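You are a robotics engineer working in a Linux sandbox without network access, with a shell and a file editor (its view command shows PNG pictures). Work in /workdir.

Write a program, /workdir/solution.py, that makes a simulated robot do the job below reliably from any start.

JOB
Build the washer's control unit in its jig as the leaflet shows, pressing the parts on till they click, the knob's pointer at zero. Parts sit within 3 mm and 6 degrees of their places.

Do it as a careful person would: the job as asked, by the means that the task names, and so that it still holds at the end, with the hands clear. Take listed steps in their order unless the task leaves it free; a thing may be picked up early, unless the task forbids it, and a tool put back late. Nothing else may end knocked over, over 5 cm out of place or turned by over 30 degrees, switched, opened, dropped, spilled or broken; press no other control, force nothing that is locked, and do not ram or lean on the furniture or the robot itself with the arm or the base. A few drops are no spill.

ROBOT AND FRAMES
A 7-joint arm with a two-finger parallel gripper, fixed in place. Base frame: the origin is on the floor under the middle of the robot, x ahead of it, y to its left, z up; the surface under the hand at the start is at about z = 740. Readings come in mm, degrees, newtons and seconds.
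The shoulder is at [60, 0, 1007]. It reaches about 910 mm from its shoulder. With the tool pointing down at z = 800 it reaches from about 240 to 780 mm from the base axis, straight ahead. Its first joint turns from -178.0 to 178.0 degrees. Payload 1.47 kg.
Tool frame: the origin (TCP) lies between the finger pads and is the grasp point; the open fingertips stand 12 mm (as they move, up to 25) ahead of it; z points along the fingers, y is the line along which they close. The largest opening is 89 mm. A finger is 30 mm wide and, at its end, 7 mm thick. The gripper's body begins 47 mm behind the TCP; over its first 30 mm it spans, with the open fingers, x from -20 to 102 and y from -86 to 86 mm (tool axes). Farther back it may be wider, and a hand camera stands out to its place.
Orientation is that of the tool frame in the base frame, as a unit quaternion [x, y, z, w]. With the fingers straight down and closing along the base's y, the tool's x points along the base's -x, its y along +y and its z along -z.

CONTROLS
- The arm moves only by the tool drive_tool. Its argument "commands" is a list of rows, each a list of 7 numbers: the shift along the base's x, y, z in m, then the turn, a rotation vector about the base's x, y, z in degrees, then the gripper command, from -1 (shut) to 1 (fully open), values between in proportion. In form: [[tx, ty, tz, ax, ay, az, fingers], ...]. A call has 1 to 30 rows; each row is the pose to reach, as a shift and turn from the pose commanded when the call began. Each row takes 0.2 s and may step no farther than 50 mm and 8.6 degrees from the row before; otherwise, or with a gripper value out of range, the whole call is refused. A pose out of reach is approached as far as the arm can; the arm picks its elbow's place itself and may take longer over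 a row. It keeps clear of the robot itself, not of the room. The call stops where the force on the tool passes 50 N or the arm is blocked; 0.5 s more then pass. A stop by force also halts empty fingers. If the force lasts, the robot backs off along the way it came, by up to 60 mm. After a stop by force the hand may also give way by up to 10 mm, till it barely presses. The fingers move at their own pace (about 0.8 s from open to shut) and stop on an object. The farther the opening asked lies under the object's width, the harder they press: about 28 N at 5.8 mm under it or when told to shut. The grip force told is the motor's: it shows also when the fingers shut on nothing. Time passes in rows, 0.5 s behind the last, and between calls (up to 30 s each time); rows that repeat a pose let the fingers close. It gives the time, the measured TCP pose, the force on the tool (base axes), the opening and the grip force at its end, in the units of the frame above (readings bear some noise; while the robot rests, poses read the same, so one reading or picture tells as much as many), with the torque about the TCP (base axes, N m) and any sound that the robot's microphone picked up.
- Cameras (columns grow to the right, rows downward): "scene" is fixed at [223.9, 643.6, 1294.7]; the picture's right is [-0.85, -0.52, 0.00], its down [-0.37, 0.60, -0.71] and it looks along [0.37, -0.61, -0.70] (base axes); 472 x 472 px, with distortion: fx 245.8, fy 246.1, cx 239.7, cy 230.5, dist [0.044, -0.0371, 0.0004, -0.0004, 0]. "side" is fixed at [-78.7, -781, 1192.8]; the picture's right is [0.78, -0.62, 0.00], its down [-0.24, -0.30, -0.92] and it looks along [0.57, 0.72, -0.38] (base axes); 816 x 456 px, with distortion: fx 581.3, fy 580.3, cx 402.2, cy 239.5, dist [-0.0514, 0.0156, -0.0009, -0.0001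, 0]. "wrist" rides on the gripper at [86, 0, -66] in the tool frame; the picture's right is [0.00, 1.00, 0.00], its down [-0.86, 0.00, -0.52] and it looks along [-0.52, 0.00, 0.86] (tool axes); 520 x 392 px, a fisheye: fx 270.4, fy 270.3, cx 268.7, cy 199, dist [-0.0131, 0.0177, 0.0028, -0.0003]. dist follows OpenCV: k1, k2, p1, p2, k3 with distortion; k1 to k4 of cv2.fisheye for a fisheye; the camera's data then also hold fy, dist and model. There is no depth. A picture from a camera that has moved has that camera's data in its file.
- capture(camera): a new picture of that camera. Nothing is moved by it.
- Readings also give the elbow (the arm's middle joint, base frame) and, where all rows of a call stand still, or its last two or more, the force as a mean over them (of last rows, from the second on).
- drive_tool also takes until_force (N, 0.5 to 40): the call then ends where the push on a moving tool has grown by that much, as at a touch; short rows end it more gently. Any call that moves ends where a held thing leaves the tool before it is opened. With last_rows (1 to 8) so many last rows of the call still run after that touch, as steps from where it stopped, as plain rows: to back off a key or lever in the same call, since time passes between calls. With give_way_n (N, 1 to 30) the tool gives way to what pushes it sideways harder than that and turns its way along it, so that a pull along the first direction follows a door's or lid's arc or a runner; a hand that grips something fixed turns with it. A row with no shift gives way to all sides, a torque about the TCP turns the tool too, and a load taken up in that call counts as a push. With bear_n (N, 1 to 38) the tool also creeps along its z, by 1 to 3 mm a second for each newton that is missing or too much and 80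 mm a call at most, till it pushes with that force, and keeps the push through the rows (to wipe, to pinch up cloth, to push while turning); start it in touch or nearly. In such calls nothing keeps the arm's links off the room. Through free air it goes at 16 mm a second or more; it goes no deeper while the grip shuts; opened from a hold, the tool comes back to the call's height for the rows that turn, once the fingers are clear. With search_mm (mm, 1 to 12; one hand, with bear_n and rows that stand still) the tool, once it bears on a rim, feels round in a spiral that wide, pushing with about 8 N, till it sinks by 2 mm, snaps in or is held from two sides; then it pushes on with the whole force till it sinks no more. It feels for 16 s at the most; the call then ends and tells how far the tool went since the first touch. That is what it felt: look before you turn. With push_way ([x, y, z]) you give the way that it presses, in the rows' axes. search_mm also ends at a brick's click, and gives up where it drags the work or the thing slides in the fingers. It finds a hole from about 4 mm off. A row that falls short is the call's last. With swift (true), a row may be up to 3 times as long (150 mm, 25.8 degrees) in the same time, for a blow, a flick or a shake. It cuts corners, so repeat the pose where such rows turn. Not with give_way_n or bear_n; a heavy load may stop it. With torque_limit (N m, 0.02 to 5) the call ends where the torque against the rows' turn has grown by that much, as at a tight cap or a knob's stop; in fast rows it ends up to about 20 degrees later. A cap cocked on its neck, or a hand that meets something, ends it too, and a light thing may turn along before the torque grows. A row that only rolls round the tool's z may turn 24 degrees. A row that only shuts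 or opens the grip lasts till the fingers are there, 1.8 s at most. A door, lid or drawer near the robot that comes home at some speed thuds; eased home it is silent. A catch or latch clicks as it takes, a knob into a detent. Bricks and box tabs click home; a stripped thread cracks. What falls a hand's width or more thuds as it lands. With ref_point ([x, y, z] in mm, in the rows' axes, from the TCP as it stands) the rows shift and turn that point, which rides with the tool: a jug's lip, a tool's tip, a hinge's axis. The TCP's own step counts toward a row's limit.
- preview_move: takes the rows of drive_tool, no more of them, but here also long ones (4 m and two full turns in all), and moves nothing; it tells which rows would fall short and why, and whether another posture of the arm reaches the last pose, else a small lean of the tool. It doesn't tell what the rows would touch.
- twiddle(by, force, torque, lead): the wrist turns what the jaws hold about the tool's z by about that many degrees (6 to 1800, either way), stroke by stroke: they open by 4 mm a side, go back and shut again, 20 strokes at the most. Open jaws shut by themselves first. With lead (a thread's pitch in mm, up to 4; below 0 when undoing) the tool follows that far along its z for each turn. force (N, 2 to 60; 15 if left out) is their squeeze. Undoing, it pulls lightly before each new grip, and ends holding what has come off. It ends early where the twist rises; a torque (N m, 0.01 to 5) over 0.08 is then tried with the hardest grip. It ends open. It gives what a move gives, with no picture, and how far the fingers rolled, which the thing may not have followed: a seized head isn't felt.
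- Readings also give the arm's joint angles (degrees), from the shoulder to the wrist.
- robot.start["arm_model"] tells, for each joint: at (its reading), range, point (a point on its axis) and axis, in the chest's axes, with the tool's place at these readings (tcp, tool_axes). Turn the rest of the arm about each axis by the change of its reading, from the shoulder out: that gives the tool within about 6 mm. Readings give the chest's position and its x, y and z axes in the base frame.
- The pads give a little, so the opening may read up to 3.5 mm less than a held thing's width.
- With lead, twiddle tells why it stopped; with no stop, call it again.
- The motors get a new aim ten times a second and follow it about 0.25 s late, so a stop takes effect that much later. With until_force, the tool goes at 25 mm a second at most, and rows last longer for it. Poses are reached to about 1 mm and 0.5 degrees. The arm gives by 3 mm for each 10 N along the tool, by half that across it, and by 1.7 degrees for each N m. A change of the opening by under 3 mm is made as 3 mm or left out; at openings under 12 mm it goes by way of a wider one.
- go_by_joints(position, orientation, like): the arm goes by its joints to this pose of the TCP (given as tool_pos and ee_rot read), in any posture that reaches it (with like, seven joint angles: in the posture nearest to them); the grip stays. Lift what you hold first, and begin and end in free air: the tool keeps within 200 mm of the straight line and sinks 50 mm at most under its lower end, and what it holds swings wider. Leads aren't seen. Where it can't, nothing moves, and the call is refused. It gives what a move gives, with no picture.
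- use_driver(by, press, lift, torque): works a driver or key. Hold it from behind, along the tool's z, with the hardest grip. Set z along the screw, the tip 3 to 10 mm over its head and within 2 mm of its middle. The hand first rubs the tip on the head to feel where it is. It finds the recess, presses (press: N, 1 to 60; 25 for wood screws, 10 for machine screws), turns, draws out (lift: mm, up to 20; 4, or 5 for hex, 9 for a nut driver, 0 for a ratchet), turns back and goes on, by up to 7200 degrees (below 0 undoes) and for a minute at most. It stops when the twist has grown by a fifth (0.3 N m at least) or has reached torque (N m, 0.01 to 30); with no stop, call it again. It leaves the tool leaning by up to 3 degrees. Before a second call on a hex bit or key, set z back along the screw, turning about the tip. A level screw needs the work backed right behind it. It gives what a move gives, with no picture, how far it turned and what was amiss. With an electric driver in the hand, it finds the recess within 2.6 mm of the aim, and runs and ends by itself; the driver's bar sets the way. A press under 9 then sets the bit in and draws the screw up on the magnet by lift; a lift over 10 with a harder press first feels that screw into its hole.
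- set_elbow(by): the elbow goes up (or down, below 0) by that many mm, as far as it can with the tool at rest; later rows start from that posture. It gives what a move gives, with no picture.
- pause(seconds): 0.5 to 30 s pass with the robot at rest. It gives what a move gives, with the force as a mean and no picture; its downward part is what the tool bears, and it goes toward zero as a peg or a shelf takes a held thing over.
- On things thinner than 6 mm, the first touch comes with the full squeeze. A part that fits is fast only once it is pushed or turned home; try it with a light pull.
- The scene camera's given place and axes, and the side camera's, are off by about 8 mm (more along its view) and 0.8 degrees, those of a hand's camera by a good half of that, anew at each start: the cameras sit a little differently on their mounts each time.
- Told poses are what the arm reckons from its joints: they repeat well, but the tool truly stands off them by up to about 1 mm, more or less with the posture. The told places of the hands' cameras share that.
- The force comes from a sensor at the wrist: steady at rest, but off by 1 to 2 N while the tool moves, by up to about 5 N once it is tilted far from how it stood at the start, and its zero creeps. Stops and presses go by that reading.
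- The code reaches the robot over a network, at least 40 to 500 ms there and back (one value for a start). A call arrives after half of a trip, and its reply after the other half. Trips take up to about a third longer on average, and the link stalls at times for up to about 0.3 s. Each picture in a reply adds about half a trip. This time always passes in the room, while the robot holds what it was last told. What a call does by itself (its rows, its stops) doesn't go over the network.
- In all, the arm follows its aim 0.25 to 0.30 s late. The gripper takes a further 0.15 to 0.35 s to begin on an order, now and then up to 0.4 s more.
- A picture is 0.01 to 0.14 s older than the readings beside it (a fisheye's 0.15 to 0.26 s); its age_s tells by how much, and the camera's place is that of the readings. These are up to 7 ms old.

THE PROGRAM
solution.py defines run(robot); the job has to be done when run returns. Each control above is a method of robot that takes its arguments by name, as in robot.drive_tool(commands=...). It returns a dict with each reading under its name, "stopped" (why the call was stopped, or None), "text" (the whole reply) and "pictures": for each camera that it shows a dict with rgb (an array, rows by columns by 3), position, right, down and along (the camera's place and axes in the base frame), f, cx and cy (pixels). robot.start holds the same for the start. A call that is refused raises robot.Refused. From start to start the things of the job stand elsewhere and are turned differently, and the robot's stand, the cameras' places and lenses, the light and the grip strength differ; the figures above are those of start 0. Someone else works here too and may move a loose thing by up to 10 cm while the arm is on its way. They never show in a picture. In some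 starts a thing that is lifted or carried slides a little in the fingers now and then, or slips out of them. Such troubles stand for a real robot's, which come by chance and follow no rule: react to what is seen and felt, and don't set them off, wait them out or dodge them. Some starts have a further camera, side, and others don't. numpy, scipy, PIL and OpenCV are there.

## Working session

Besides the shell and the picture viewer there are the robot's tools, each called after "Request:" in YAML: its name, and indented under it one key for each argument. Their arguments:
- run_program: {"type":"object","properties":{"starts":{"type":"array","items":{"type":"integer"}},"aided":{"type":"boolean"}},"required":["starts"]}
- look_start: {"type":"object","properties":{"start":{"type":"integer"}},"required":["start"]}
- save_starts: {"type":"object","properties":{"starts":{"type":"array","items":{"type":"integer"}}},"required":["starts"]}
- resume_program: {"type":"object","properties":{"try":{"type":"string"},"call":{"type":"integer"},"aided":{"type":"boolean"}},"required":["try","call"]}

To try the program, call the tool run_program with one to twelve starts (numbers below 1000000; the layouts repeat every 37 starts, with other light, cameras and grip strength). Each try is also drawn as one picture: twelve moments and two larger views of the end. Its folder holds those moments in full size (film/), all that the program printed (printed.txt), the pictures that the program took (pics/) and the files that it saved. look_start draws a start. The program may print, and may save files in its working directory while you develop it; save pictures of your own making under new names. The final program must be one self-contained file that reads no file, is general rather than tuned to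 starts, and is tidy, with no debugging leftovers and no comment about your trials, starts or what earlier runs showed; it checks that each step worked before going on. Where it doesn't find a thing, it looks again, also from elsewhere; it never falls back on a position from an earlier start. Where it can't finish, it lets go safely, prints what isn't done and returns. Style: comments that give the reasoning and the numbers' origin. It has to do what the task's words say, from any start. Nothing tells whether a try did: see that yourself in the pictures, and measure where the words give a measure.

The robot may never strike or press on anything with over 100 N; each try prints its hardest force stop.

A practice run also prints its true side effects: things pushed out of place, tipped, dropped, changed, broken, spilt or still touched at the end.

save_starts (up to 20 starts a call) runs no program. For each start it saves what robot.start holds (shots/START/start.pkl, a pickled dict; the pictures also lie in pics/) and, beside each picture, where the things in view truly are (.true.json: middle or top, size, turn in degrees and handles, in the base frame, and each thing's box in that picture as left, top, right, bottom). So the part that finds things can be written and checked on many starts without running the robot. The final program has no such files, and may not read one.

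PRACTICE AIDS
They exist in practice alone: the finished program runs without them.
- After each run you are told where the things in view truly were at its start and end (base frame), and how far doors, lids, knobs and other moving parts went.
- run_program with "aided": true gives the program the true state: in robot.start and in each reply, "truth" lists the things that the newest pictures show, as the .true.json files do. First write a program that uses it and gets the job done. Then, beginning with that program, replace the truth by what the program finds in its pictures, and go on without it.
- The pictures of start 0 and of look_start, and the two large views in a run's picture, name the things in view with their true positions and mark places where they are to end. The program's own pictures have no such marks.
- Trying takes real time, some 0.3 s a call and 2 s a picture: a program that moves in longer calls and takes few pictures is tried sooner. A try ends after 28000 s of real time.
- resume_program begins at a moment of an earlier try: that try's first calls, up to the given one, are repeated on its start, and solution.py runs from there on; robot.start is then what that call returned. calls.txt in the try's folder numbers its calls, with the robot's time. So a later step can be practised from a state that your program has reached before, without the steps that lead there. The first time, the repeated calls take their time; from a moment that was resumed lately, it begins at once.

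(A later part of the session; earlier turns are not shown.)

```bash
cd /workdir; mkdir -p dev; cat > dev/lib0.py <<'E'
import numpy as np, cv2, pickle, time
from scipy.spatial.transform import Rotation as Rot
def unproject(p,uv):
    uv=np.asarray(uv,float).reshape(-1,1,2)
    K=np.array([[p['f'],0,p['cx']],[0,p['fy'],p['cy']],[0,0,1.]])
    if p['model']=='fisheye': n=cv2.fisheye.undistortPoints(uv,K,np.array(p['dist'],float))
    else: n=cv2.undistortPoints(uv,K,np.array(p['dist'],float))
    n=n.reshape(-1,2)
    return n[:,:1]*p['right']+n[:,1:]*p['down']+p['along']
def onplane(p,uv,z):
    d=unproject(p,uv); return p['position']+d*((z-p['position'][2])/d[:,2:])
def down(yaw=0,tilt=0):
    return Rot.from_euler('z',yaw,degrees=True)*Rot.from_euler('y',180-tilt,degrees=True)
class Arm:
    def __init__(s,robot):
        s.r=robot; s.last=robot.start; s.g=1.0; s.n=0
    @property
    def p(s): return np.array(s.last['tool_pos'],float)
    @property
    def R(s): return Rot.from_quat(s.last['ee_rot'])
    def go(s,p,R=None,g=None,step=40,hold=1,**kw):
        if R is None: R=s.R
        if g is not None: s.g=g
        d=np.asarray(p,float)-s.p; rv=(R*s.R.inv()).as_rotvec(degrees=True)
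        n=int(max(1,np.ceil(np.linalg.norm(d)/step),np.ceil(np.linalg.norm(rv)/8)))
        rows=[[*(d*k/n/1000),*(rv*k/n),s.g] for k in range(1,n+1)]
        rows+=[rows[-1]]*hold
        t=time.time()
        s.last=s.r.drive_tool(commands=[list(map(float,r)) for r in rows[:30]],**kw)
        if s.last['stopped']: print('STOP',s.last['stopped'])
        return s.last
    def snap(s,name,cam='wrist'):
        r=s.r.capture(camera=cam)
        p=r['pictures'][cam]
        pickle.dump({'pic':p,'tool_pos':s.last['tool_pos'],'ee_rot':s.last['ee_rot'],'truth':r.get('truth'),'w':s.last['grip_width']},open(name+'.pkl','wb'))
        return r
E
python3 -c "
import sys; sys.path.insert(0,'dev')
from lib0 import *
d=pickle.load(open('shots/0/start.pkl','rb'))
p=d['pictures']['wrist']
print(onplane(p,[(238,264),(455,257),(302,89),(298,174),(490,110),(482,176)],740))
print(down().as_matrix().round(2), down(0,20).as_matrix().round(2))
p=d['pictures']['side']
print(onplane(p,[(380+765/5,70+988/5),(380+60/5,70+688/5),(380+1085/5,70+857/5)],740))
q=d['pictures']['scene']
def tri(p,a,q,b):
    d1=unproject(p,a)[0]; d2=unproject(q,b)[0]
    t=np.linalg.lstsq(np.c_[d1,-d2],q['position']-p['position'],rcond=None)[0]
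    return p['position']+t[0]*d1,q['position']+t[1]*d2
print(tri(p,[(380+1100/5,70+200/5)],q,[(205,93)]))
"

```

```text
[[ 693.50122021 -197.68951615  740.        ]
 [ 703.54083382  253.54332611  740.        ]
 [ 400.09036585 -102.8847093   740.        ]
 [ 518.40175468 -102.95740717  740.        ]
 [ 394.45142268  205.42815853  740.        ]
 [ 511.46860063  232.07869294  740.        ]]
[[-1.  0.  0.]
 [ 0.  1.  0.]
 [-0.  0. -1.]] [[-0.94  0.    0.34]
 [ 0.    1.    0.  ]
 [-0.34  0.   -0.94]]
[[ 701.76986862 -178.88158748  740.        ]
 [ 700.13795617  241.98420685  740.        ]
 [ 900.95353656 -178.87595861  740.        ]]
(array([ 870.2792363 , -167.28913892, 1006.36449619]), array([ 869.87589003, -167.09965236, 1004.93516934]))
```

```bash
cd /workdir; cat dev/lib0.py > solution.py; cat >> solution.py <<'E'
def run(robot):
    a=Arm(robot)
    CAM=np.array([86,0,-66.])
    up=np.array([.54,0,.84]); nrm=np.array([-.84,0,.54])
    R=down(0,26)
    t=time.time()
    r=a.go([600,-130,1000],R); print(r['text']); print(r.keys(), r['pictures'].keys(), time.time()-t)
    k=0
    for i,h in enumerate([235,145,55]):
        ys=[-122,-20,82,184]
        if i%2: ys=ys[::-1]
        for y in ys:
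            c=np.array([700,y,740])+up*h+nrm*140
            r=a.go(c-R.apply(CAM),R)
            t=time.time()
            r=a.snap(f'leaf_{i}_{y}'); print(time.time()-t)
    print(r['text'])
    a.go([500,100,950],down())
E
```

```text
(no output)
```

Request:
run_program:
  starts: [0]
  aided: true

```text
start 0: the program ran to its end; ended at 26 s after 26 calls; force stops 0; side effects: none; picture: runs/004_start0/film.png
truly, at the start (base frame, mm): unit housing middle [369.0, 383.0, 748.0], turned -81.0 degrees; circuit board middle [633.0, 288.0, 750.0], turned -90.0 degrees; purple capacitor middle [289.0, -95.0, 749.0], turned -39.0 degrees; selector switch middle [383.0, -198.0, 751.0], turned -52.0 degrees; display module middle [331.0, -402.0, 748.0], turned 121.0 degrees; buzzer middle [374.0, -265.0, 748.0], turned 59.0 degrees; relay middle [277.0, 116.0, 748.0], turned 42.0 degrees; relay middle [512.0, -169.0, 748.0], turned 64.0 degrees; relay middle [549.0, -402.0, 748.0], turned -109.0 degrees; fascia middle [520.0, 349.0, 753.0], turned -78.0 degrees; display bezel middle [443.0, -296.0, 744.0], turned -121.0 degrees; dial ring middle [314.0, -34.0, 744.0], turned 108.0 degrees; programme knob middle [459.0, -219.0, 752.0], turned 119.0 degrees; red button cap middle [431.0, -166.0, 746.0], turned -44.0 degrees; grey button cap middle [582.0, -118.0, 746.0], turned -96.0 degrees; grey button cap middle [313.0, 19.0, 746.0], turned -167.0 degrees
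truly, at the end (base frame, mm): unit housing middle [369.0, 383.0, 748.0], turned -81.0 degrees; circuit board middle [633.0, 288.0, 750.0], turned -90.0 degrees; purple capacitor middle [289.0, -95.0, 749.0], turned -39.0 degrees; selector switch middle [383.0, -198.0, 751.0], turned -52.0 degrees; display module middle [331.0, -402.0, 748.0], turned 121.0 degrees; buzzer middle [374.0, -265.0, 748.0], turned 59.0 degrees; relay middle [277.0, 116.0, 748.0], turned 42.0 degrees; relay middle [512.0, -169.0, 748.0], turned 64.0 degrees; relay middle [549.0, -402.0, 748.0], turned -109.0 degrees; fascia middle [520.0, 349.0, 753.0], turned -78.0 degrees; display bezel middle [443.0, -296.0, 744.0], turned -121.0 degrees; dial ring middle [314.0, -34.0, 744.0], turned 108.0 degrees; programme knob middle [459.0, -219.0, 752.0], turned 119.0 degrees; red button cap middle [431.0, -166.0, 746.0], turned -44.0 degrees; grey button cap middle [582.0, -118.0, 746.0], turned -96.0 degrees; grey button cap middle [313.0, 19.0, 746.0], turned -167.0 degrees
clock: 1.9
tool_pos: [600.2, -130.2, 1000.0]
ee_rot: [0.0, 0.975, 0.001, 0.224]
force: [0.0, 0.1, -0.2]
torque: [-0.02, 0.0, 0.0]
grip_width: 88.8
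grasp_force: 0.0
joint angles: [-113.6, -42.9, 80.7, 116.4, 65.6, 60.9, 123.5]
elbow: [184.9, 155.9, 1227.1]
joints allow a turn about the tool's z of: [50.0, -330.0]
chest position: [0.1, 0.0, 1006.8]
chest axes: [[1.0, 0.0, 0.0], [0.0, 1.0, 0.0], [0.0, 0.0, 1.0]]
dict_keys(['stopped', 'text', 'clock', 'tool_pos', 'ee_rot', 'force', 'torque', 'grip_width', 'grasp_force', 'joint angles', 'elbow', "joints allow a turn about the tool's z of", 'chest position', 'chest axes', 'truth', 'pictures']) dict_keys([]) 0.9988398551940918
1.0653152465820312
1.3550529479980469
0.8889265060424805
0.8460233211517334
1.0736162662506104
0.9116075038909912
1.0210070610046387
0.9878244400024414
1.0901126861572266
0.9273262023925781
1.0926704406738281
1.0763421058654785
taken
```

```bash
cd /workdir; ls runs/004_start0 runs/004_start0/*/; cat runs/004_start0/calls.txt | head; tail -20 runs/004_start0/printed.txt; python3 -c "
import sys; sys.path.insert(0,'dev')
from lib0 import *
import glob
up=np.array([.54,0,.84]); up/=np.linalg.norm(up)
for i,h in enumerate([235,145,55]):
  row=[]
  for y in [184,82,-20,-122]:
    f=glob.glob(f'runs/004_start0/**/leaf_{i}_{y}.pkl',recursive=True)[0]
    p=pickle.load(open(f,'rb'))['pic']
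    u,v=np.meshgrid(np.arange(-65,65,.16),np.arange(-62,62,.16))
    X=np.array([700,y,740])+up*(h-v[...,None])+np.array([0,-1,0])*u[...,None]-p['position']
    c=np.stack([X@p['right'],X@p['down'],X@p['along']],-1)
    K=np.array([[p['f'],0,p['cx']],[0,p['fy'],p['cy']],[0,0,1.]])
    uv=cv2.fisheye.distortPoints((c[...,:2]/c[...,2:]).reshape(-1,1,2),K,p['dist']).reshape(*u.shape,2).astype(np.float32)
    row.append(cv2.remap(p['rgb'][:,:,::-1].copy(),uv[...,0],uv[...,1],cv2.INTER_CUBIC))
  cv2.imwrite(f'tmp/leaf{i}.png',np.vstack([np.hstack(row[:2]),np.hstack(row[2:])]))
"
```

```text
runs/004_start0:
calls.txt
film
film.png
leaf_0_-122.pkl
leaf_0_-20.pkl
leaf_0_184.pkl
leaf_0_82.pkl
leaf_1_-122.pkl
leaf_1_-20.pkl
leaf_1_184.pkl
leaf_1_82.pkl
leaf_2_-122.pkl
leaf_2_-20.pkl
leaf_2_184.pkl
leaf_2_82.pkl
pics
printed.txt
solution.py

runs/004_start0/film/:
00_0s.png
01_0s.png
02_6s.png
03_6s.png
04_11s.png
05_11s.png
06_16s.png
07_16s.png
08_21s.png
09_21s.png
10_26s.png
11_26s.png

runs/004_start0/pics/:
000_scene.json
000_scene.png
000_side.json
000_side.png
000_wrist.json
000_wrist.png
003_wrist.json
003_wrist.png
006_wrist.json
006_wrist.png
008_wrist.json
008_wrist.png
010_wrist.json
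010_wrist.png
013_wrist.json
013_wrist.png
015_wrist.json
015_wrist.png
017_wrist.json
017_wrist.png
020_wrist.json
020_wrist.png
022_wrist.json
022_wrist.png
024_wrist.json
024_wrist.png
027_wrist.json
027_wrist.png
029_wrist.json
029_wrist.png
1 1.9 s drive_tool
2 4.0 s drive_tool
3 4.1 s capture
4 5.7 s drive_tool
5 5.9 s capture
6 7.5 s drive_tool
7 7.6 s capture
8 9.3 s drive_tool
9 9.5 s capture
10 11.1 s drive_tool
grasp_force: 0.0
joint angles: [-113.6, -42.9, 80.7, 116.4, 65.6, 60.9, 123.5]
elbow: [184.9, 155.9, 1227.1]
joints allow a turn about the tool's z of: [50.0, -330.0]
chest position: [0.1, 0.0, 1006.8]
chest axes: [[1.0, 0.0, 0.0], [0.0, 1.0, 0.0], [0.0, 0.0, 1.0]]
dict_keys(['stopped', 'text', 'clock', 'tool_pos', 'ee_rot', 'force', 'torque', 'grip_width', 'grasp_force', 'joint angles', 'elbow', "joints allow a turn about the tool's z of", 'chest position', 'chest axes', 'truth', 'pictures']) dict_keys([]) 0.9988398551940918
1.0653152465820312
1.3550529479980469
0.8889265060424805
0.8460233211517334
1.0736162662506104
0.9116075038909912
1.0210070610046387
0.9878244400024414
1.0901126861572266
0.9273262023925781
1.0926704406738281
1.0763421058654785
taken
```

View /workdir/tmp/leaf0.png

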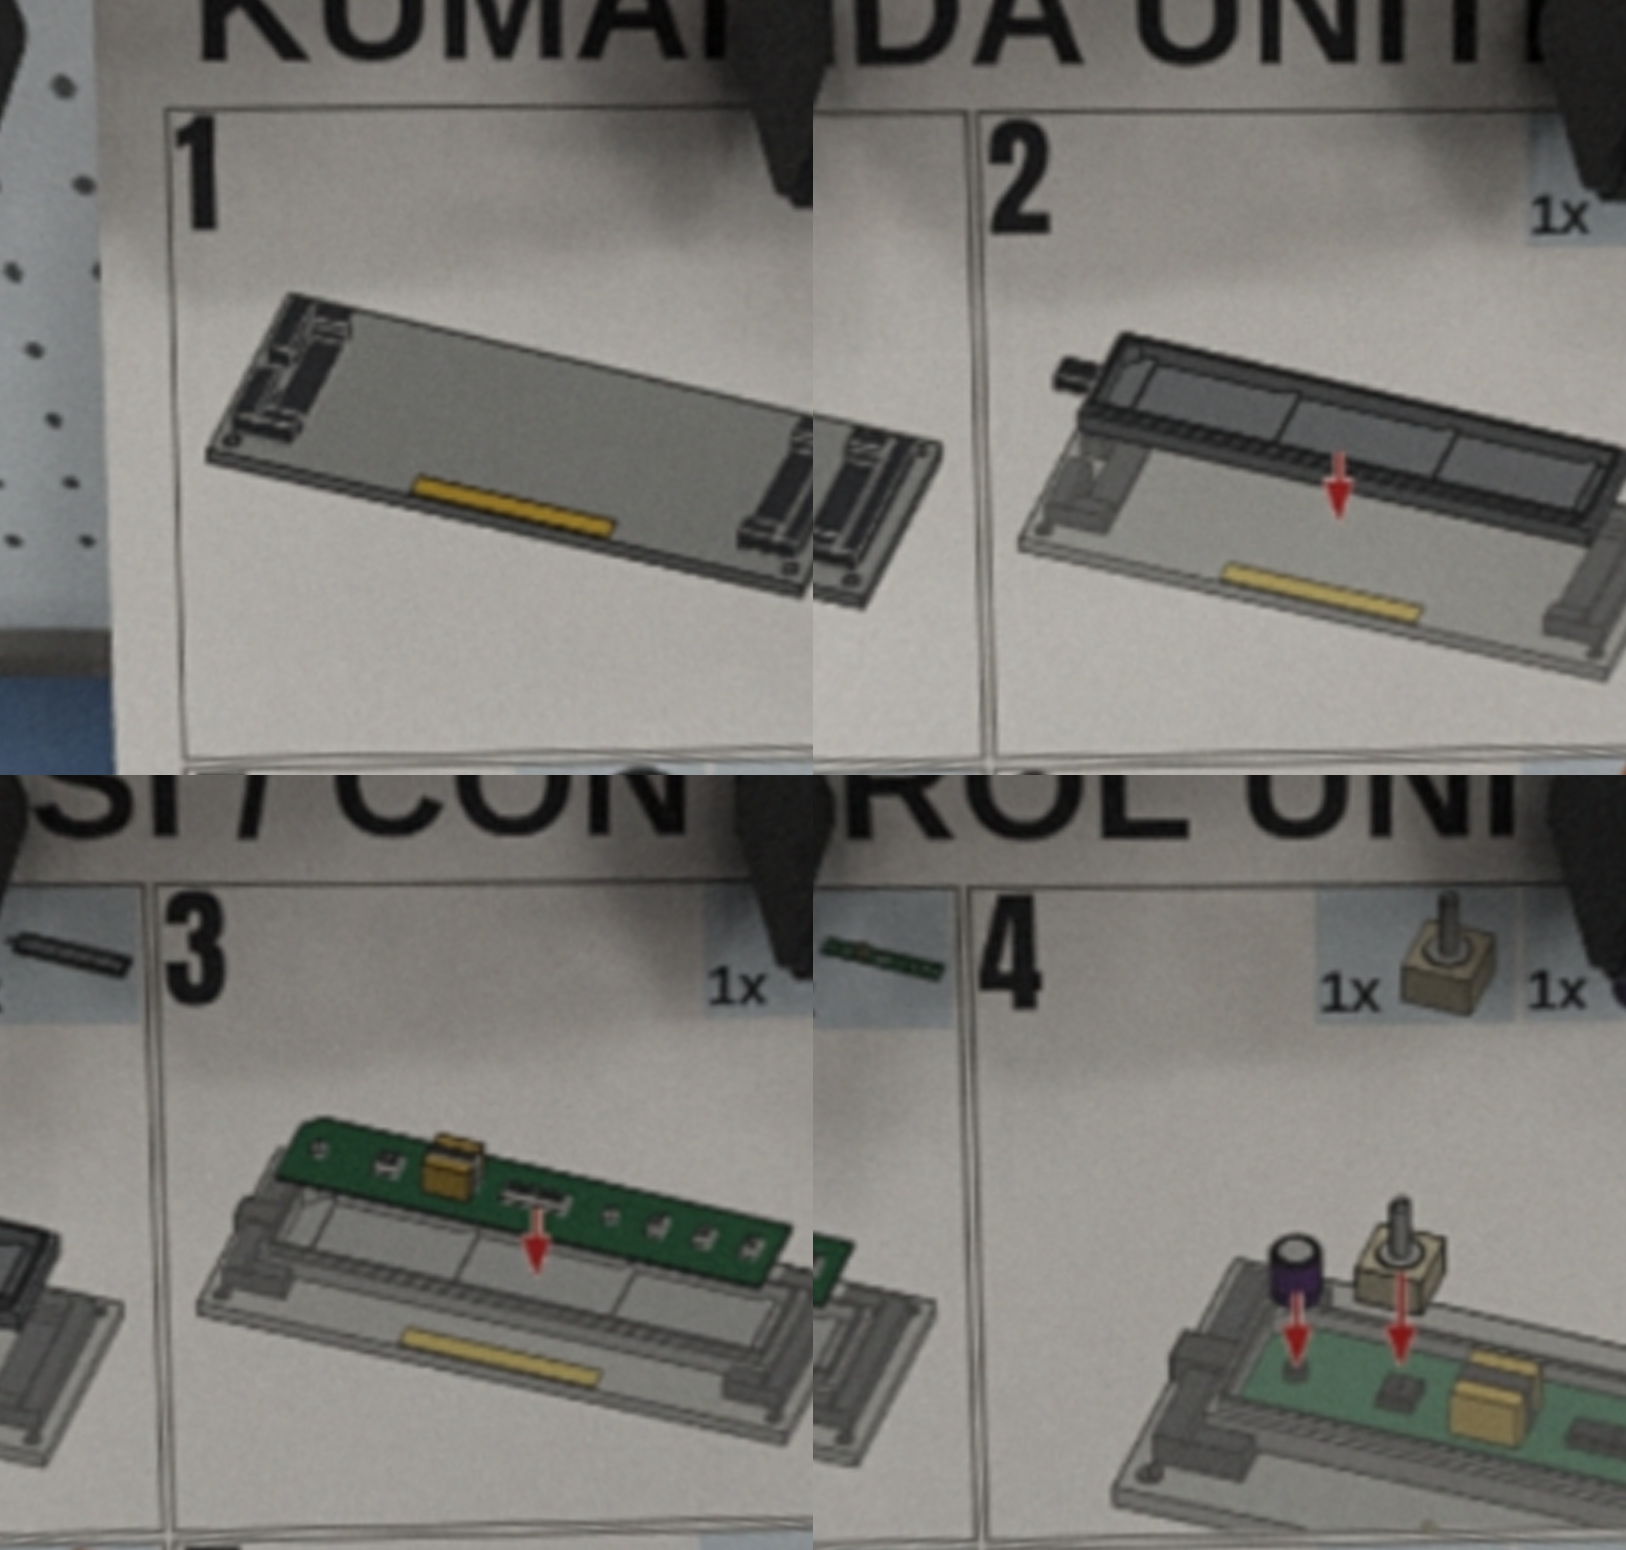

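View /workdir/tmp/leaf1.png

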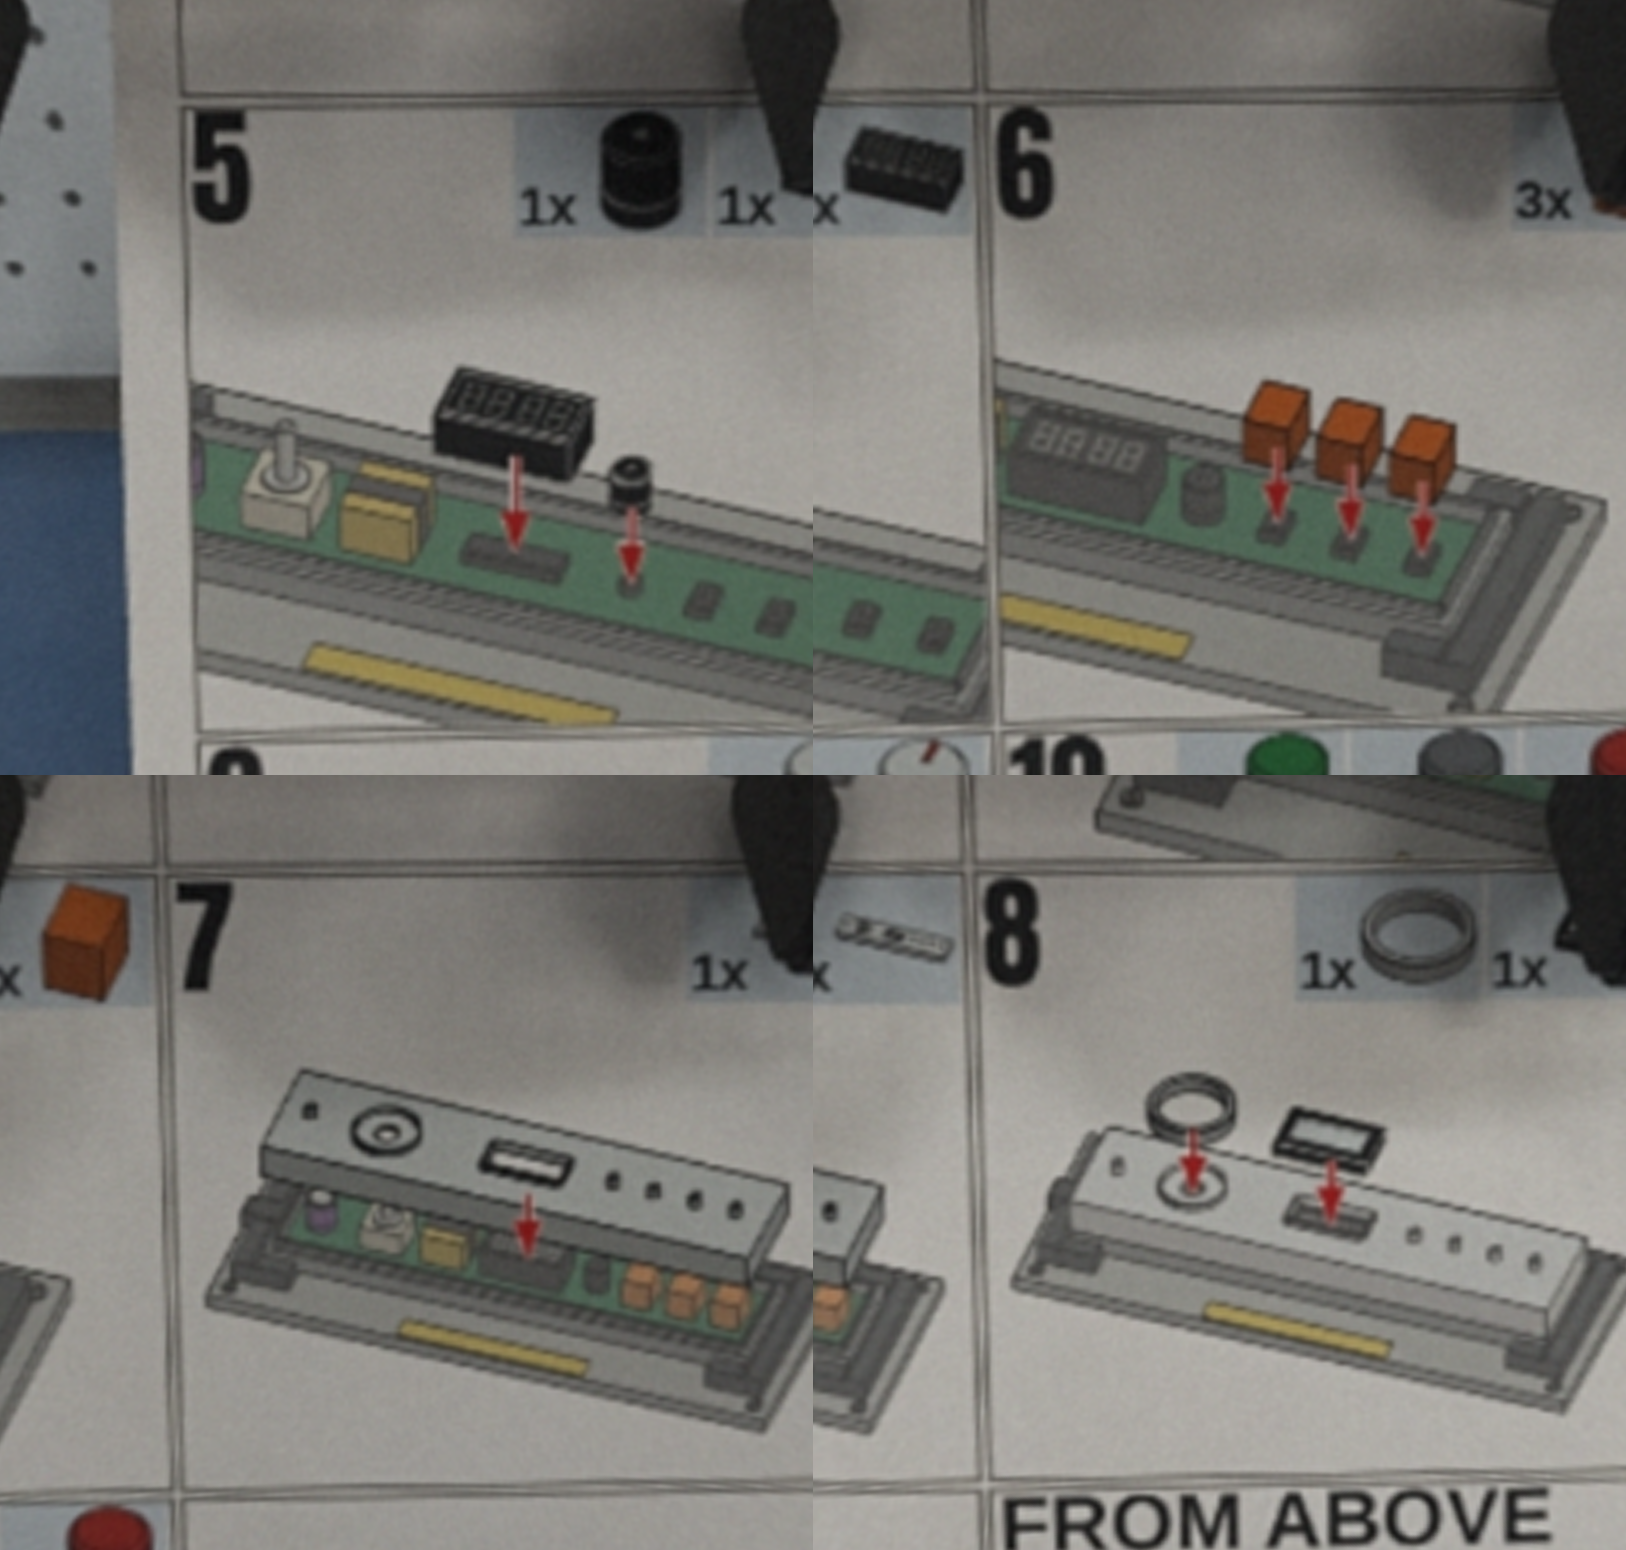

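View /workdir/tmp/leaf2.png

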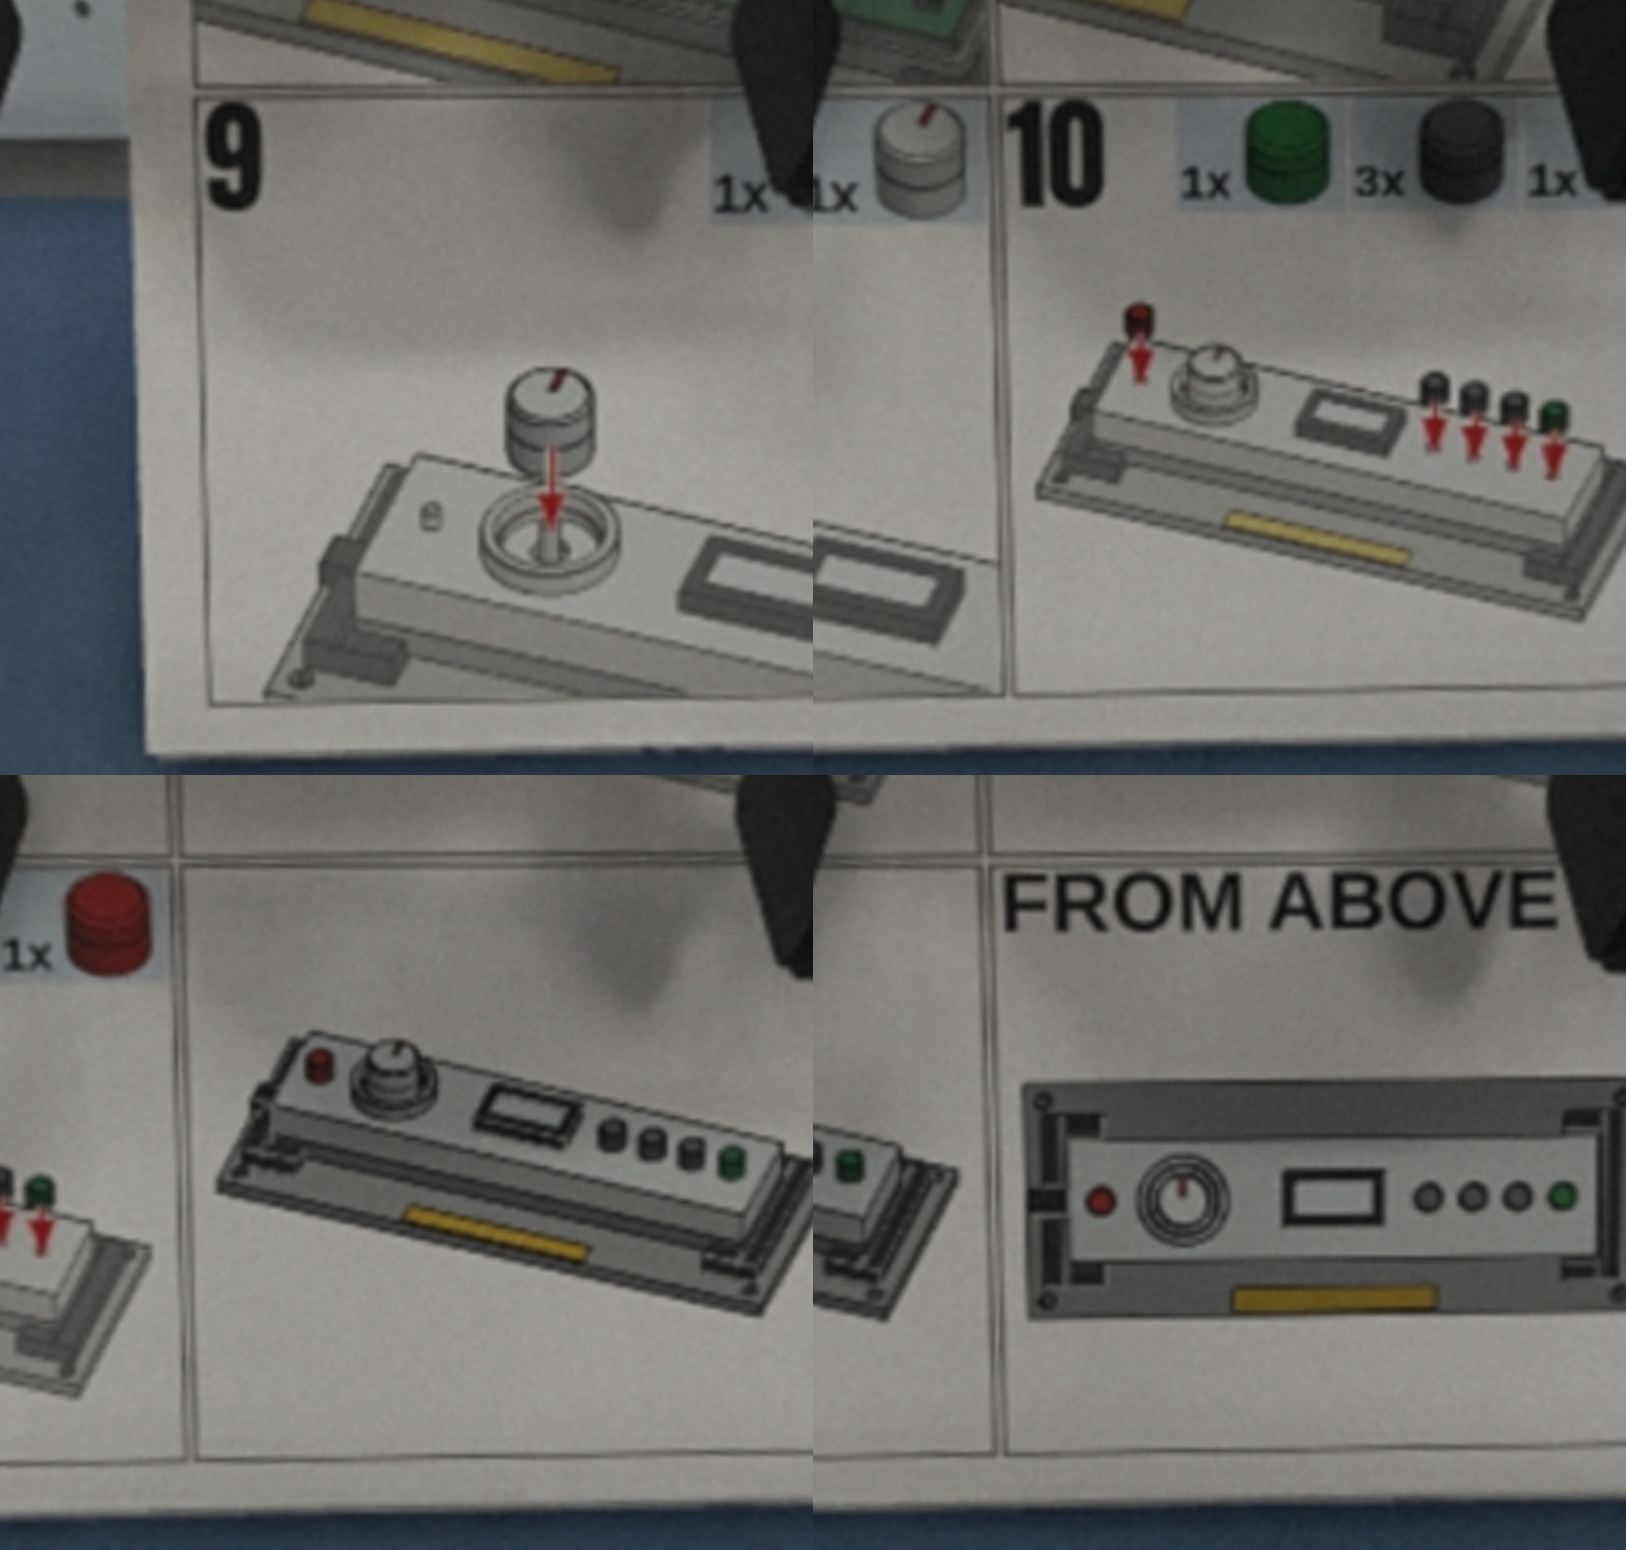

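```bash
cd /workdir; cat > dev/kin0.py <<'E'
class Kin:
    def __init__(s,start):
        m=start['arm_model']
        s.at=np.array(m['at']); s.lo,s.hi=np.array(m['range']).T
        s.pt=np.array(m['point'])+start['chest position']; s.ax=np.array(m['axis']); s.ax/=np.linalg.norm(s.ax,axis=1)[:,None]
        s.tcp=np.array(m['tcp'])+start['chest position']; s.R0=np.array(m['tool_axes']).T
    def fk(s,q):
        R=np.eye(3); t=np.zeros(3); P=[];A=[]
        for p,a,d in zip(s.pt,s.ax,np.radians(q-s.at)):
            P.append(R@p+t); A.append(R@a)
            r=cv2.Rodrigues(a*d)[0]
            t=t+R@(p-r@p); R=R@r
        return R@s.tcp+t,R@s.R0,np.array(P),np.array(A)
    def ik(s,p,R,q,rest=None,it=60):
        q=np.array(q,float)
        for _ in range(it):
            x,M,P,A=s.fk(q)
            e=np.r_[p-x,200*cv2.Rodrigues(R@M.T)[0].ravel()]
            J=np.vstack([np.cross(A,x-P).T,200*A.T])
            Ji=J.T@np.linalg.inv(J@J.T+25*np.eye(6))
            dq=np.degrees(Ji@e)
            n=np.linalg.svd(J)[2][-1]
            dq+=n*n[2]*(-q[2])*0.5
            dq*=min(1,20/np.abs(dq).max())
            q=np.clip(q+dq,s.lo,s.hi)
        return q,np.linalg.norm(e)
E
python3 -c "
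import sys; sys.path.insert(0,'dev')
from lib0 import *
exec(open('dev/kin0.py').read())
for s in (0,1,2):
  d=pickle.load(open(f'shots/{s}/start.pkl','rb'))
  k=Kin(d)
  np.set_printoptions(precision=2,suppress=True)
  print(k.fk(np.zeros(7)))
for s in range(27): print(pickle.load(open(f'shots/{s}/start.pkl','rb'))['joint angles'])
for r in (250,300,400,500,600,700,760,780):
  print(r,k.ik(np.array([r,0,765.]),down(180).as_matrix(),[0,20,0,90,0,70,0]))
"

```

```text
(array([ -40.79,   -0.  , 1888.94]), array([[-1.,  0.,  0.],
       [-0., -1., -0.],
       [ 0., -0.,  1.]]), array([[  60.1 ,    0.  , 1006.8 ],
       [  60.1 ,    0.  , 1006.8 ],
       [  60.1 ,   -0.01, 1299.78],
       [ 112.63,   -0.  , 1299.76],
       [  35.12,    0.04, 1642.21],
       [  35.12,    0.04, 1642.21],
       [ -40.81,    0.  , 1739.14]]), array([[ 0.,  0.,  1.],
       [ 0.,  1.,  0.],
       [ 0., -0.,  1.],
       [ 0.,  1.,  0.],
       [-0., -0.,  1.],
       [ 0.,  1.,  0.],
       [ 0., -0.,  1.]]))
(array([ -41.2 ,    0.05, 1889.46]), array([[-1., -0.,  0.],
       [ 0., -1., -0.],
       [ 0., -0.,  1.]]), array([[  59.8 ,    0.  , 1007.1 ],
       [  59.8 ,    0.  , 1007.1 ],
       [  59.81,   -0.01, 1300.14],
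       [ 112.32,    0.05, 1300.1 ],
       [  34.84,   -0.02, 1642.62],
       [  34.84,   -0.02, 1642.62],
       [ -41.15,    0.  , 1739.66]]), array([[ 0.,  0.,  1.],
       [-0.,  1.,  0.],
       [ 0., -0.,  1.],
       [-0.,  1.,  0.],
       [ 0., -0.,  1.],
       [ 0.,  1.,  0.],
       [ 0., -0.,  1.]]))
(array([ -40.9 ,   -0.11, 1889.23]), array([[-1.,  0.,  0.],
       [-0., -1., -0.],
       [ 0., -0.,  1.]]), array([[  60.  ,   -0.1 , 1007.  ],
       [  60.  ,   -0.1 , 1007.  ],
       [  60.02,   -0.11, 1299.98],
       [ 112.52,   -0.07, 1299.97],
       [  35.03,   -0.08, 1642.43],
       [  35.03,   -0.08, 1642.43],
       [ -40.94,   -0.08, 1739.43]]), array([[ 0.,  0.,  1.],
       [-0.,  1.,  0.],
       [ 0.,  0.,  1.],
       [-0.,  1., -0.],
       [ 0., -0.,  1.],
       [-0.,  1., -0.],
       [ 0., -0.,  1.]]))
[-106.3, -46.5, 63.6, 120.6, 40.7, 85.8, 124.3]
[-91.1, -50.4, 45.2, 120.5, 33.5, 98.3, 127.0]
[81.4, -12.9, -0.1, 119.5, 0.0, 73.4, -98.7]
[46.9, -15.8, 1.0, 131.0, 0.4, 64.8, -132.4]
[29.5, 1.0, 4.1, 107.8, -0.1, 71.2, -146.3]
[53.9, -5.7, 0.9, 115.0, 0.1, 70.8, -125.1]
[67.7, 0.6, 0.6, 102.5, 0.0, 77.0, -111.7]
[46.6, -13.2, -9.6, 115.9, -2.2, 77.0, -142.2]
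[44.2, 2.0, 3.0, 104.3, -0.1, 73.7, -132.7]
[-35.2, -22.4, 0.7, 119.5, 0.3, 82.9, 145.4]
[46.4, -13.1, -9.6, 117.1, -2.2, 75.9, -142.3]
[74.6, -16.2, -0.7, 124.8, -0.2, 71.4, -106.0]
[-82.6, -57.8, 44.1, 121.5, 37.3, 103.8, 135.0]
[-98.4, -43.8, 59.4, 112.8, 36.6, 92.6, 134.1]
[-99.0, -44.1, 61.1, 117.3, 37.5, 88.2, 132.0]
[36.1, -1.3, 0.3, 105.6, 0.0, 75.7, -143.7]
[-37.0, -5.8, 2.0, 114.9, 0.2, 71.0, 144.9]
[61.5, -34.9, -22.9, 125.1, -12.9, 87.7, -137.0]
[-106.8, -50.9, 66.5, 124.2, 45.6, 84.4, 122.7]
[48.0, 2.5, 0.4, 98.0, 0.0, 79.5, -131.7]
[68.2, -4.9, 2.3, 107.6, 0.2, 77.3, -109.5]
[87.5, -22.3, 0.9, 119.3, 0.4, 82.9, -91.6]
[51.9, -4.6, 1.5, 107.5, 0.1, 77.1, -126.7]
[59.4, -21.5, -25.9, 124.9, -9.6, 74.8, -142.5]
[84.0, -47.4, -50.7, 126.7, -34.8, 88.2, -134.4]
[42.0, -3.8, 0.7, 117.2, 0.1, 66.5, -137.2]
[105.5, -1.6, 0.8, 115.8, 0.0, 65.9, -73.7]
250 (array([  0.03, -32.13,   0.  , 181.  ,   0.  ,  27.  ,   0.03]), np.float64(45.370294502499874))
300 (array([  0.02, -16.4 ,   0.  , 175.14,   0.  ,  21.24,   0.02]), np.float64(6.148555841259604e-13))
400 (array([  0.02,   1.68,   0.  , 155.76,   0.01,  22.56,   0.01]), np.float64(3.595093471822542e-13))
500 (array([  0.01,  15.92,   0.  , 135.22,   0.01,  28.85,   0.01]), np.float64(3.639754730461873e-13))
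600 (array([  0.01,  30.09,   0.  , 111.96,   0.01,  37.95,   0.  ]), np.float64(2.3437142008433856e-13))
700 (array([ 0.  , 46.94,  0.  , 82.35,  0.01, 50.71,  0.  ]), np.float64(5.115907697472721e-13))
760 (array([ 0.  , 62.13,  0.  , 54.75,  0.01, 63.11,  0.  ]), np.float64(4.1382633578908315e-13))
780 (array([ 0.  , 71.91, -0.  , 36.76,  0.01, 71.32,  0.  ]), np.float64(1.6077746776921858e-13))
```

```bash
cd /workdir; cat > dev/lib1.py <<'E'
SH=np.array([60.,0,1007])
def wrap(a): return (a+180)%360-180
def bearing(p): return np.degrees(np.arctan2(p[1]-SH[1],p[0]-SH[0]))
def yaw_of(R):
    m=R.as_matrix(); return np.degrees(np.arctan2(-m[0,1],m[1,1]))
class Arm2(Arm):
    def __init__(s,robot):
        Arm.__init__(s,robot); s.k=Kin(robot.start)
    def posture(s,p,R):
        b=bearing(p); j7=wrap(b-yaw_of(R)+180)
        return s.k.ik(np.array(p,float),R.as_matrix(),[b,20,0,110,0,50,j7])
    def joints(s,p,R):
        q,e=s.posture(p,R)
        s.last=s.r.go_by_joints(position=list(map(float,p)),orientation=list(map(float,R.as_quat())),like=list(map(float,q)))
        return s.last
    def travel(s,p,R,z=None,g=None):
        if g is not None: s.g=g
        p=np.array(p,float); p0=s.p; R0=s.R
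        z=max(p0[2],p[2]) if z is None else z
        b0,b1=bearing(p0),bearing(p); r0,r1=np.hypot(*(p0-SH)[:2]),np.hypot(*(p-SH)[:2])
        j0=wrap(b0-yaw_of(R0)+180); j1=wrap(b1-yaw_of(R)+180)
        T0=Rot.from_euler('z',-yaw_of(R0),degrees=True)*R0; T1=Rot.from_euler('z',-yaw_of(R),degrees=True)*R
        dT=(T1*T0.inv()).as_rotvec()
        poses=[]
        for zz in np.linspace(p0[2],z,int(abs(z-p0[2])//45)+2)[1:]:
            if abs(z-p0[2])>1: poses.append((np.r_[p0[:2],zz],R0))
        dy=(b1-j1)-(b0-j0)
        n=int(max(np.hypot(np.radians(b1-b0)*max(r0,r1),r1-r0)/45,np.hypot(dy,np.degrees(np.linalg.norm(dT)))/8))+1
        for t in np.linspace(0,1,n+1)[1:]:
            b=np.radians(b0+(b1-b0)*t); r=r0+(r1-r0)*t
            poses.append((np.array([SH[0]+r*np.cos(b),r*np.sin(b),z]),Rot.from_euler('z',yaw_of(R0)+dy*t,degrees=True)*Rot.from_rotvec(dT*t)*T0))
        for zz in np.linspace(z,p[2],int(abs(z-p[2])//45)+2)[1:]: poses.append((np.r_[p[:2],zz],R))
        while poses:
            ch,poses=poses[:20],poses[20:]
            rows=[[*((a-s.p)/1000),*(b*s.R.inv()).as_rotvec(degrees=True),s.g] for a,b in ch]
            s.last=s.r.drive_tool(commands=[list(map(float,r)) for r in rows])
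            if s.last['stopped']: print('STOP',s.last['stopped']); break
        e=np.linalg.norm(s.p-p)
        if e>1.5: print('short',e,s.last['text'])
        return s.last
E
cat dev/lib0.py dev/kin0.py dev/lib1.py > solution.py; cat >> solution.py <<'E'
def run(robot):
    a=Arm2(robot)
    print(a.joints([450,-100,980],down(90))['text'])
    parts={'cap':(289,-95),'sel':(383,-198),'disp':(331,-402),'buz':(374,-265),'rel1':(277,116),'rel2':(512,-169),'bez':(443,-296),'ring':(314,-34),'knob':(459,-219),'red':(431,-166),'grey':(582,-118)}
    for n,c in parts.items():
        c=np.array([*c,790.]); b=bearing(c)
        for k,(j7,d) in enumerate([(90,86),(0,45),(-90,45)] if np.hypot(c[0]-60,c[1])>330 else [(110,86),(130,45),(-130,45)]):
            yaw=b+180-j7
            R=down(yaw); u=np.array([np.cos(np.radians(yaw)),np.sin(np.radians(yaw)),0])
            p=c+u*d
            if np.hypot(p[0]-60,p[1])<250: continue
            r=a.travel(p,R,z=800)
            print(n,k,r['joint angles'],r['clock'])
            a.snap(f'{n}_{k}')
    a.travel([500,100,900],down(90))
E
```

```text
(no output)
```

Request:
run_program:
  starts: [0]
  aided: true

```text
start 0: the program ran to its end; ended at 173 s after 81 calls; force stops 0; side effects: none; picture: runs/005_start0/film.png
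truly, at the start (base frame, mm): unit housing middle [369.0, 383.0, 748.0], turned -81.0 degrees; circuit board middle [633.0, 288.0, 750.0], turned -90.0 degrees; purple capacitor middle [289.0, -95.0, 749.0], turned -39.0 degrees; selector switch middle [383.0, -198.0, 751.0], turned -52.0 degrees; display module middle [331.0, -402.0, 748.0], turned 121.0 degrees; buzzer middle [374.0, -265.0, 748.0], turned 59.0 degrees; relay middle [277.0, 116.0, 748.0], turned 42.0 degrees; relay middle [512.0, -169.0, 748.0], turned 64.0 degrees; relay middle [549.0, -402.0, 748.0], turned -109.0 degrees; fascia middle [520.0, 349.0, 753.0], turned -78.0 degrees; display bezel middle [443.0, -296.0, 744.0], turned -121.0 degrees; dial ring middle [314.0, -34.0, 744.0], turned 108.0 degrees; programme knob middle [459.0, -219.0, 752.0], turned 119.0 degrees; red button cap middle [431.0, -166.0, 746.0], turned -44.0 degrees; grey button cap middle [582.0, -118.0, 746.0], turned -96.0 degrees; grey button cap middle [313.0, 19.0, 746.0], turned -167.0 degrees
truly, at the end (base frame, mm): unit housing middle [369.0, 383.0, 748.0], turned -81.0 degrees; circuit board middle [633.0, 288.0, 750.0], turned -90.0 degrees; purple capacitor middle [289.0, -95.0, 749.0], turned -39.0 degrees; selector switch middle [383.0, -198.0, 751.0], turned -52.0 degrees; display module middle [331.0, -402.0, 748.0], turned 121.0 degrees; buzzer middle [374.0, -265.0, 748.0], turned 59.0 degrees; relay middle [277.0, 116.0, 748.0], turned 42.0 degrees; relay middle [512.0, -169.0, 748.0], turned 64.0 degrees; relay middle [549.0, -402.0, 748.0], turned -109.0 degrees; fascia middle [520.0, 349.0, 753.0], turned -78.0 degrees; display bezel middle [443.0, -296.0, 744.0], turned -121.0 degrees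; dial ring middle [314.0, -34.0, 744.0], turned 108.0 degrees; programme knob middle [459.0, -219.0, 752.0], turned 119.0 degrees; red button cap middle [431.0, -166.0, 746.0], turned -44.0 degrees; grey button cap middle [582.0, -118.0, 746.0], turned -96.0 degrees; grey button cap middle [313.0, 19.0, 746.0], turned -167.0 degrees
0, -101.4] 31.4
disp 0 [13.4, 40.9, -63.5, 120.0, 49.1, 50.8, 66.7] 38.7
disp 1 [0.6, 22.2, -55.7, 133.6, 31.1, 37.5, -22.7] 42.4
disp 2 [-25.0, 23.5, -36.8, 124.1, 22.3, 38.6, -111.0] 46.1
buz 0 [42.2, 27.4, -69.0, 136.6, 41.2, 40.9, 72.1] 52.4
buz 1 [34.0, 2.7, -73.5, 150.2, 5.5, 29.2, -4.2] 56.1
buz 2 [5.7, 13.5, -50.7, 139.7, 19.9, 33.5, -111.0] 59.8
rel1 0 [51.5, -13.6, -8.1, 165.9, -3.6, 27.6, 128.8] 64.7
rel1 1 [42.7, -15.6, -8.8, 167.5, -4.4, 28.1, 139.8] 66.6
rel1 2 [79.7, -33.4, -69.6, 163.9, -50.7, 41.4, -101.8] 75.2
short 1.5561743655608737 clock: 84.1
tool_pos: [541.6, -89.9, 789.8]
ee_rot: [-0.569, 0.823, 0.002, -0.002]
force: [0.0, -0.1, 0.1]
torque: [0.01, 0.0, 0.01]
grip_width: 88.8
grasp_force: 0.0
joint angles: [52.0, 45.8, -68.2, 119.5, 54.3, 55.1, 63.8]
elbow: [236.1, 146.0, 1196.8]
joints allow a turn about the tool's z of: [120.0, -270.0]
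chest position: [0.1, 0.0, 1006.8]
chest axes: [[1.0, 0.0, 0.0], [0.0, 1.0, 0.0], [0.0, 0.0, 1.0]]
rel2 0 [52.0, 45.8, -68.2, 119.5, 54.3, 55.1, 63.8] 84.1
rel2 1 [41.8, 25.3, -61.4, 133.6, 36.2, 39.3, -26.2] 87.8
rel2 2 [14.8, 25.1, -41.2, 123.8, 25.4, 39.8, -113.2] 91.6
bez 0 [36.6, 49.3, -70.8, 119.1, 57.8, 57.6, 61.8] 98.6
bez 1 [28.1, 29.7, -65.6, 132.5, 42.3, 42.6, -30.5] 102.3
bez 2 [0.5, 26.5, -44.3, 123.4, 28.2, 40.6, -114.7] 106.1
ring 0 [116.3, 45.6, -98.8, 158.4, 62.8, 52.4, 81.4] 112.5
ring 1 [109.7, 46.5, -100.4, 160.1, 63.4, 53.0, 91.9] 114.4
ring 2 [138.2, 15.1, -149.0, 165.1, 16.3, 29.1, -148.5] 123.1
short 1.5891423603487271 clock: 131.3
tool_pos: [500.6, -142.2, 790.7]
ee_rot: [-0.509, 0.861, 0.003, 0.001]
force: [-0.1, 0.0, 0.1]
torque: [0.0, -0.01, 0.0]
grip_width: 88.8
grasp_force: 0.1
joint angles: [133.4, -17.7, -151.6, 129.5, -14.0, 35.8, 111.0]
elbow: [170.1, -80.0, 1271.8]
joints allow a turn about the tool's z of: [70.0, -320.0]
chest position: [0.1, 0.0, 1006.8]
chest axes: [[1.0, 0.0, 0.0], [0.0, 1.0, 0.0], [0.0, 0.0, 1.0]]
knob 0 [133.4, -17.7, -151.6, 129.5, -14.0, 35.8, 111.0] 131.3
knob 1 [107.7, -10.5, -137.7, 141.3, -13.6, 31.3, 9.6] 135.0
knob 2 [98.3, -22.0, -132.9, 129.8, -26.8, 37.9, -76.3] 138.7
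red 0 [134.9, -10.3, -147.8, 140.0, -10.4, 31.8, 109.4] 145.2
red 1 [112.3, -0.1, -136.6, 151.2, 0.4, 28.8, -0.3] 148.9
red 2 [104.9, -10.6, -136.4, 141.1, -13.8, 31.9, -86.3] 152.7
grey 0 [144.9, -32.6, -145.6, 110.4, -26.0, 44.6, 116.6] 159.1
grey 1 [115.4, -32.4, -126.1, 121.7, -37.9, 44.4, 26.4] 162.8
grey 2 [108.3, -49.3, -116.7, 108.8, -53.2, 57.8, -61.0] 166.6
```

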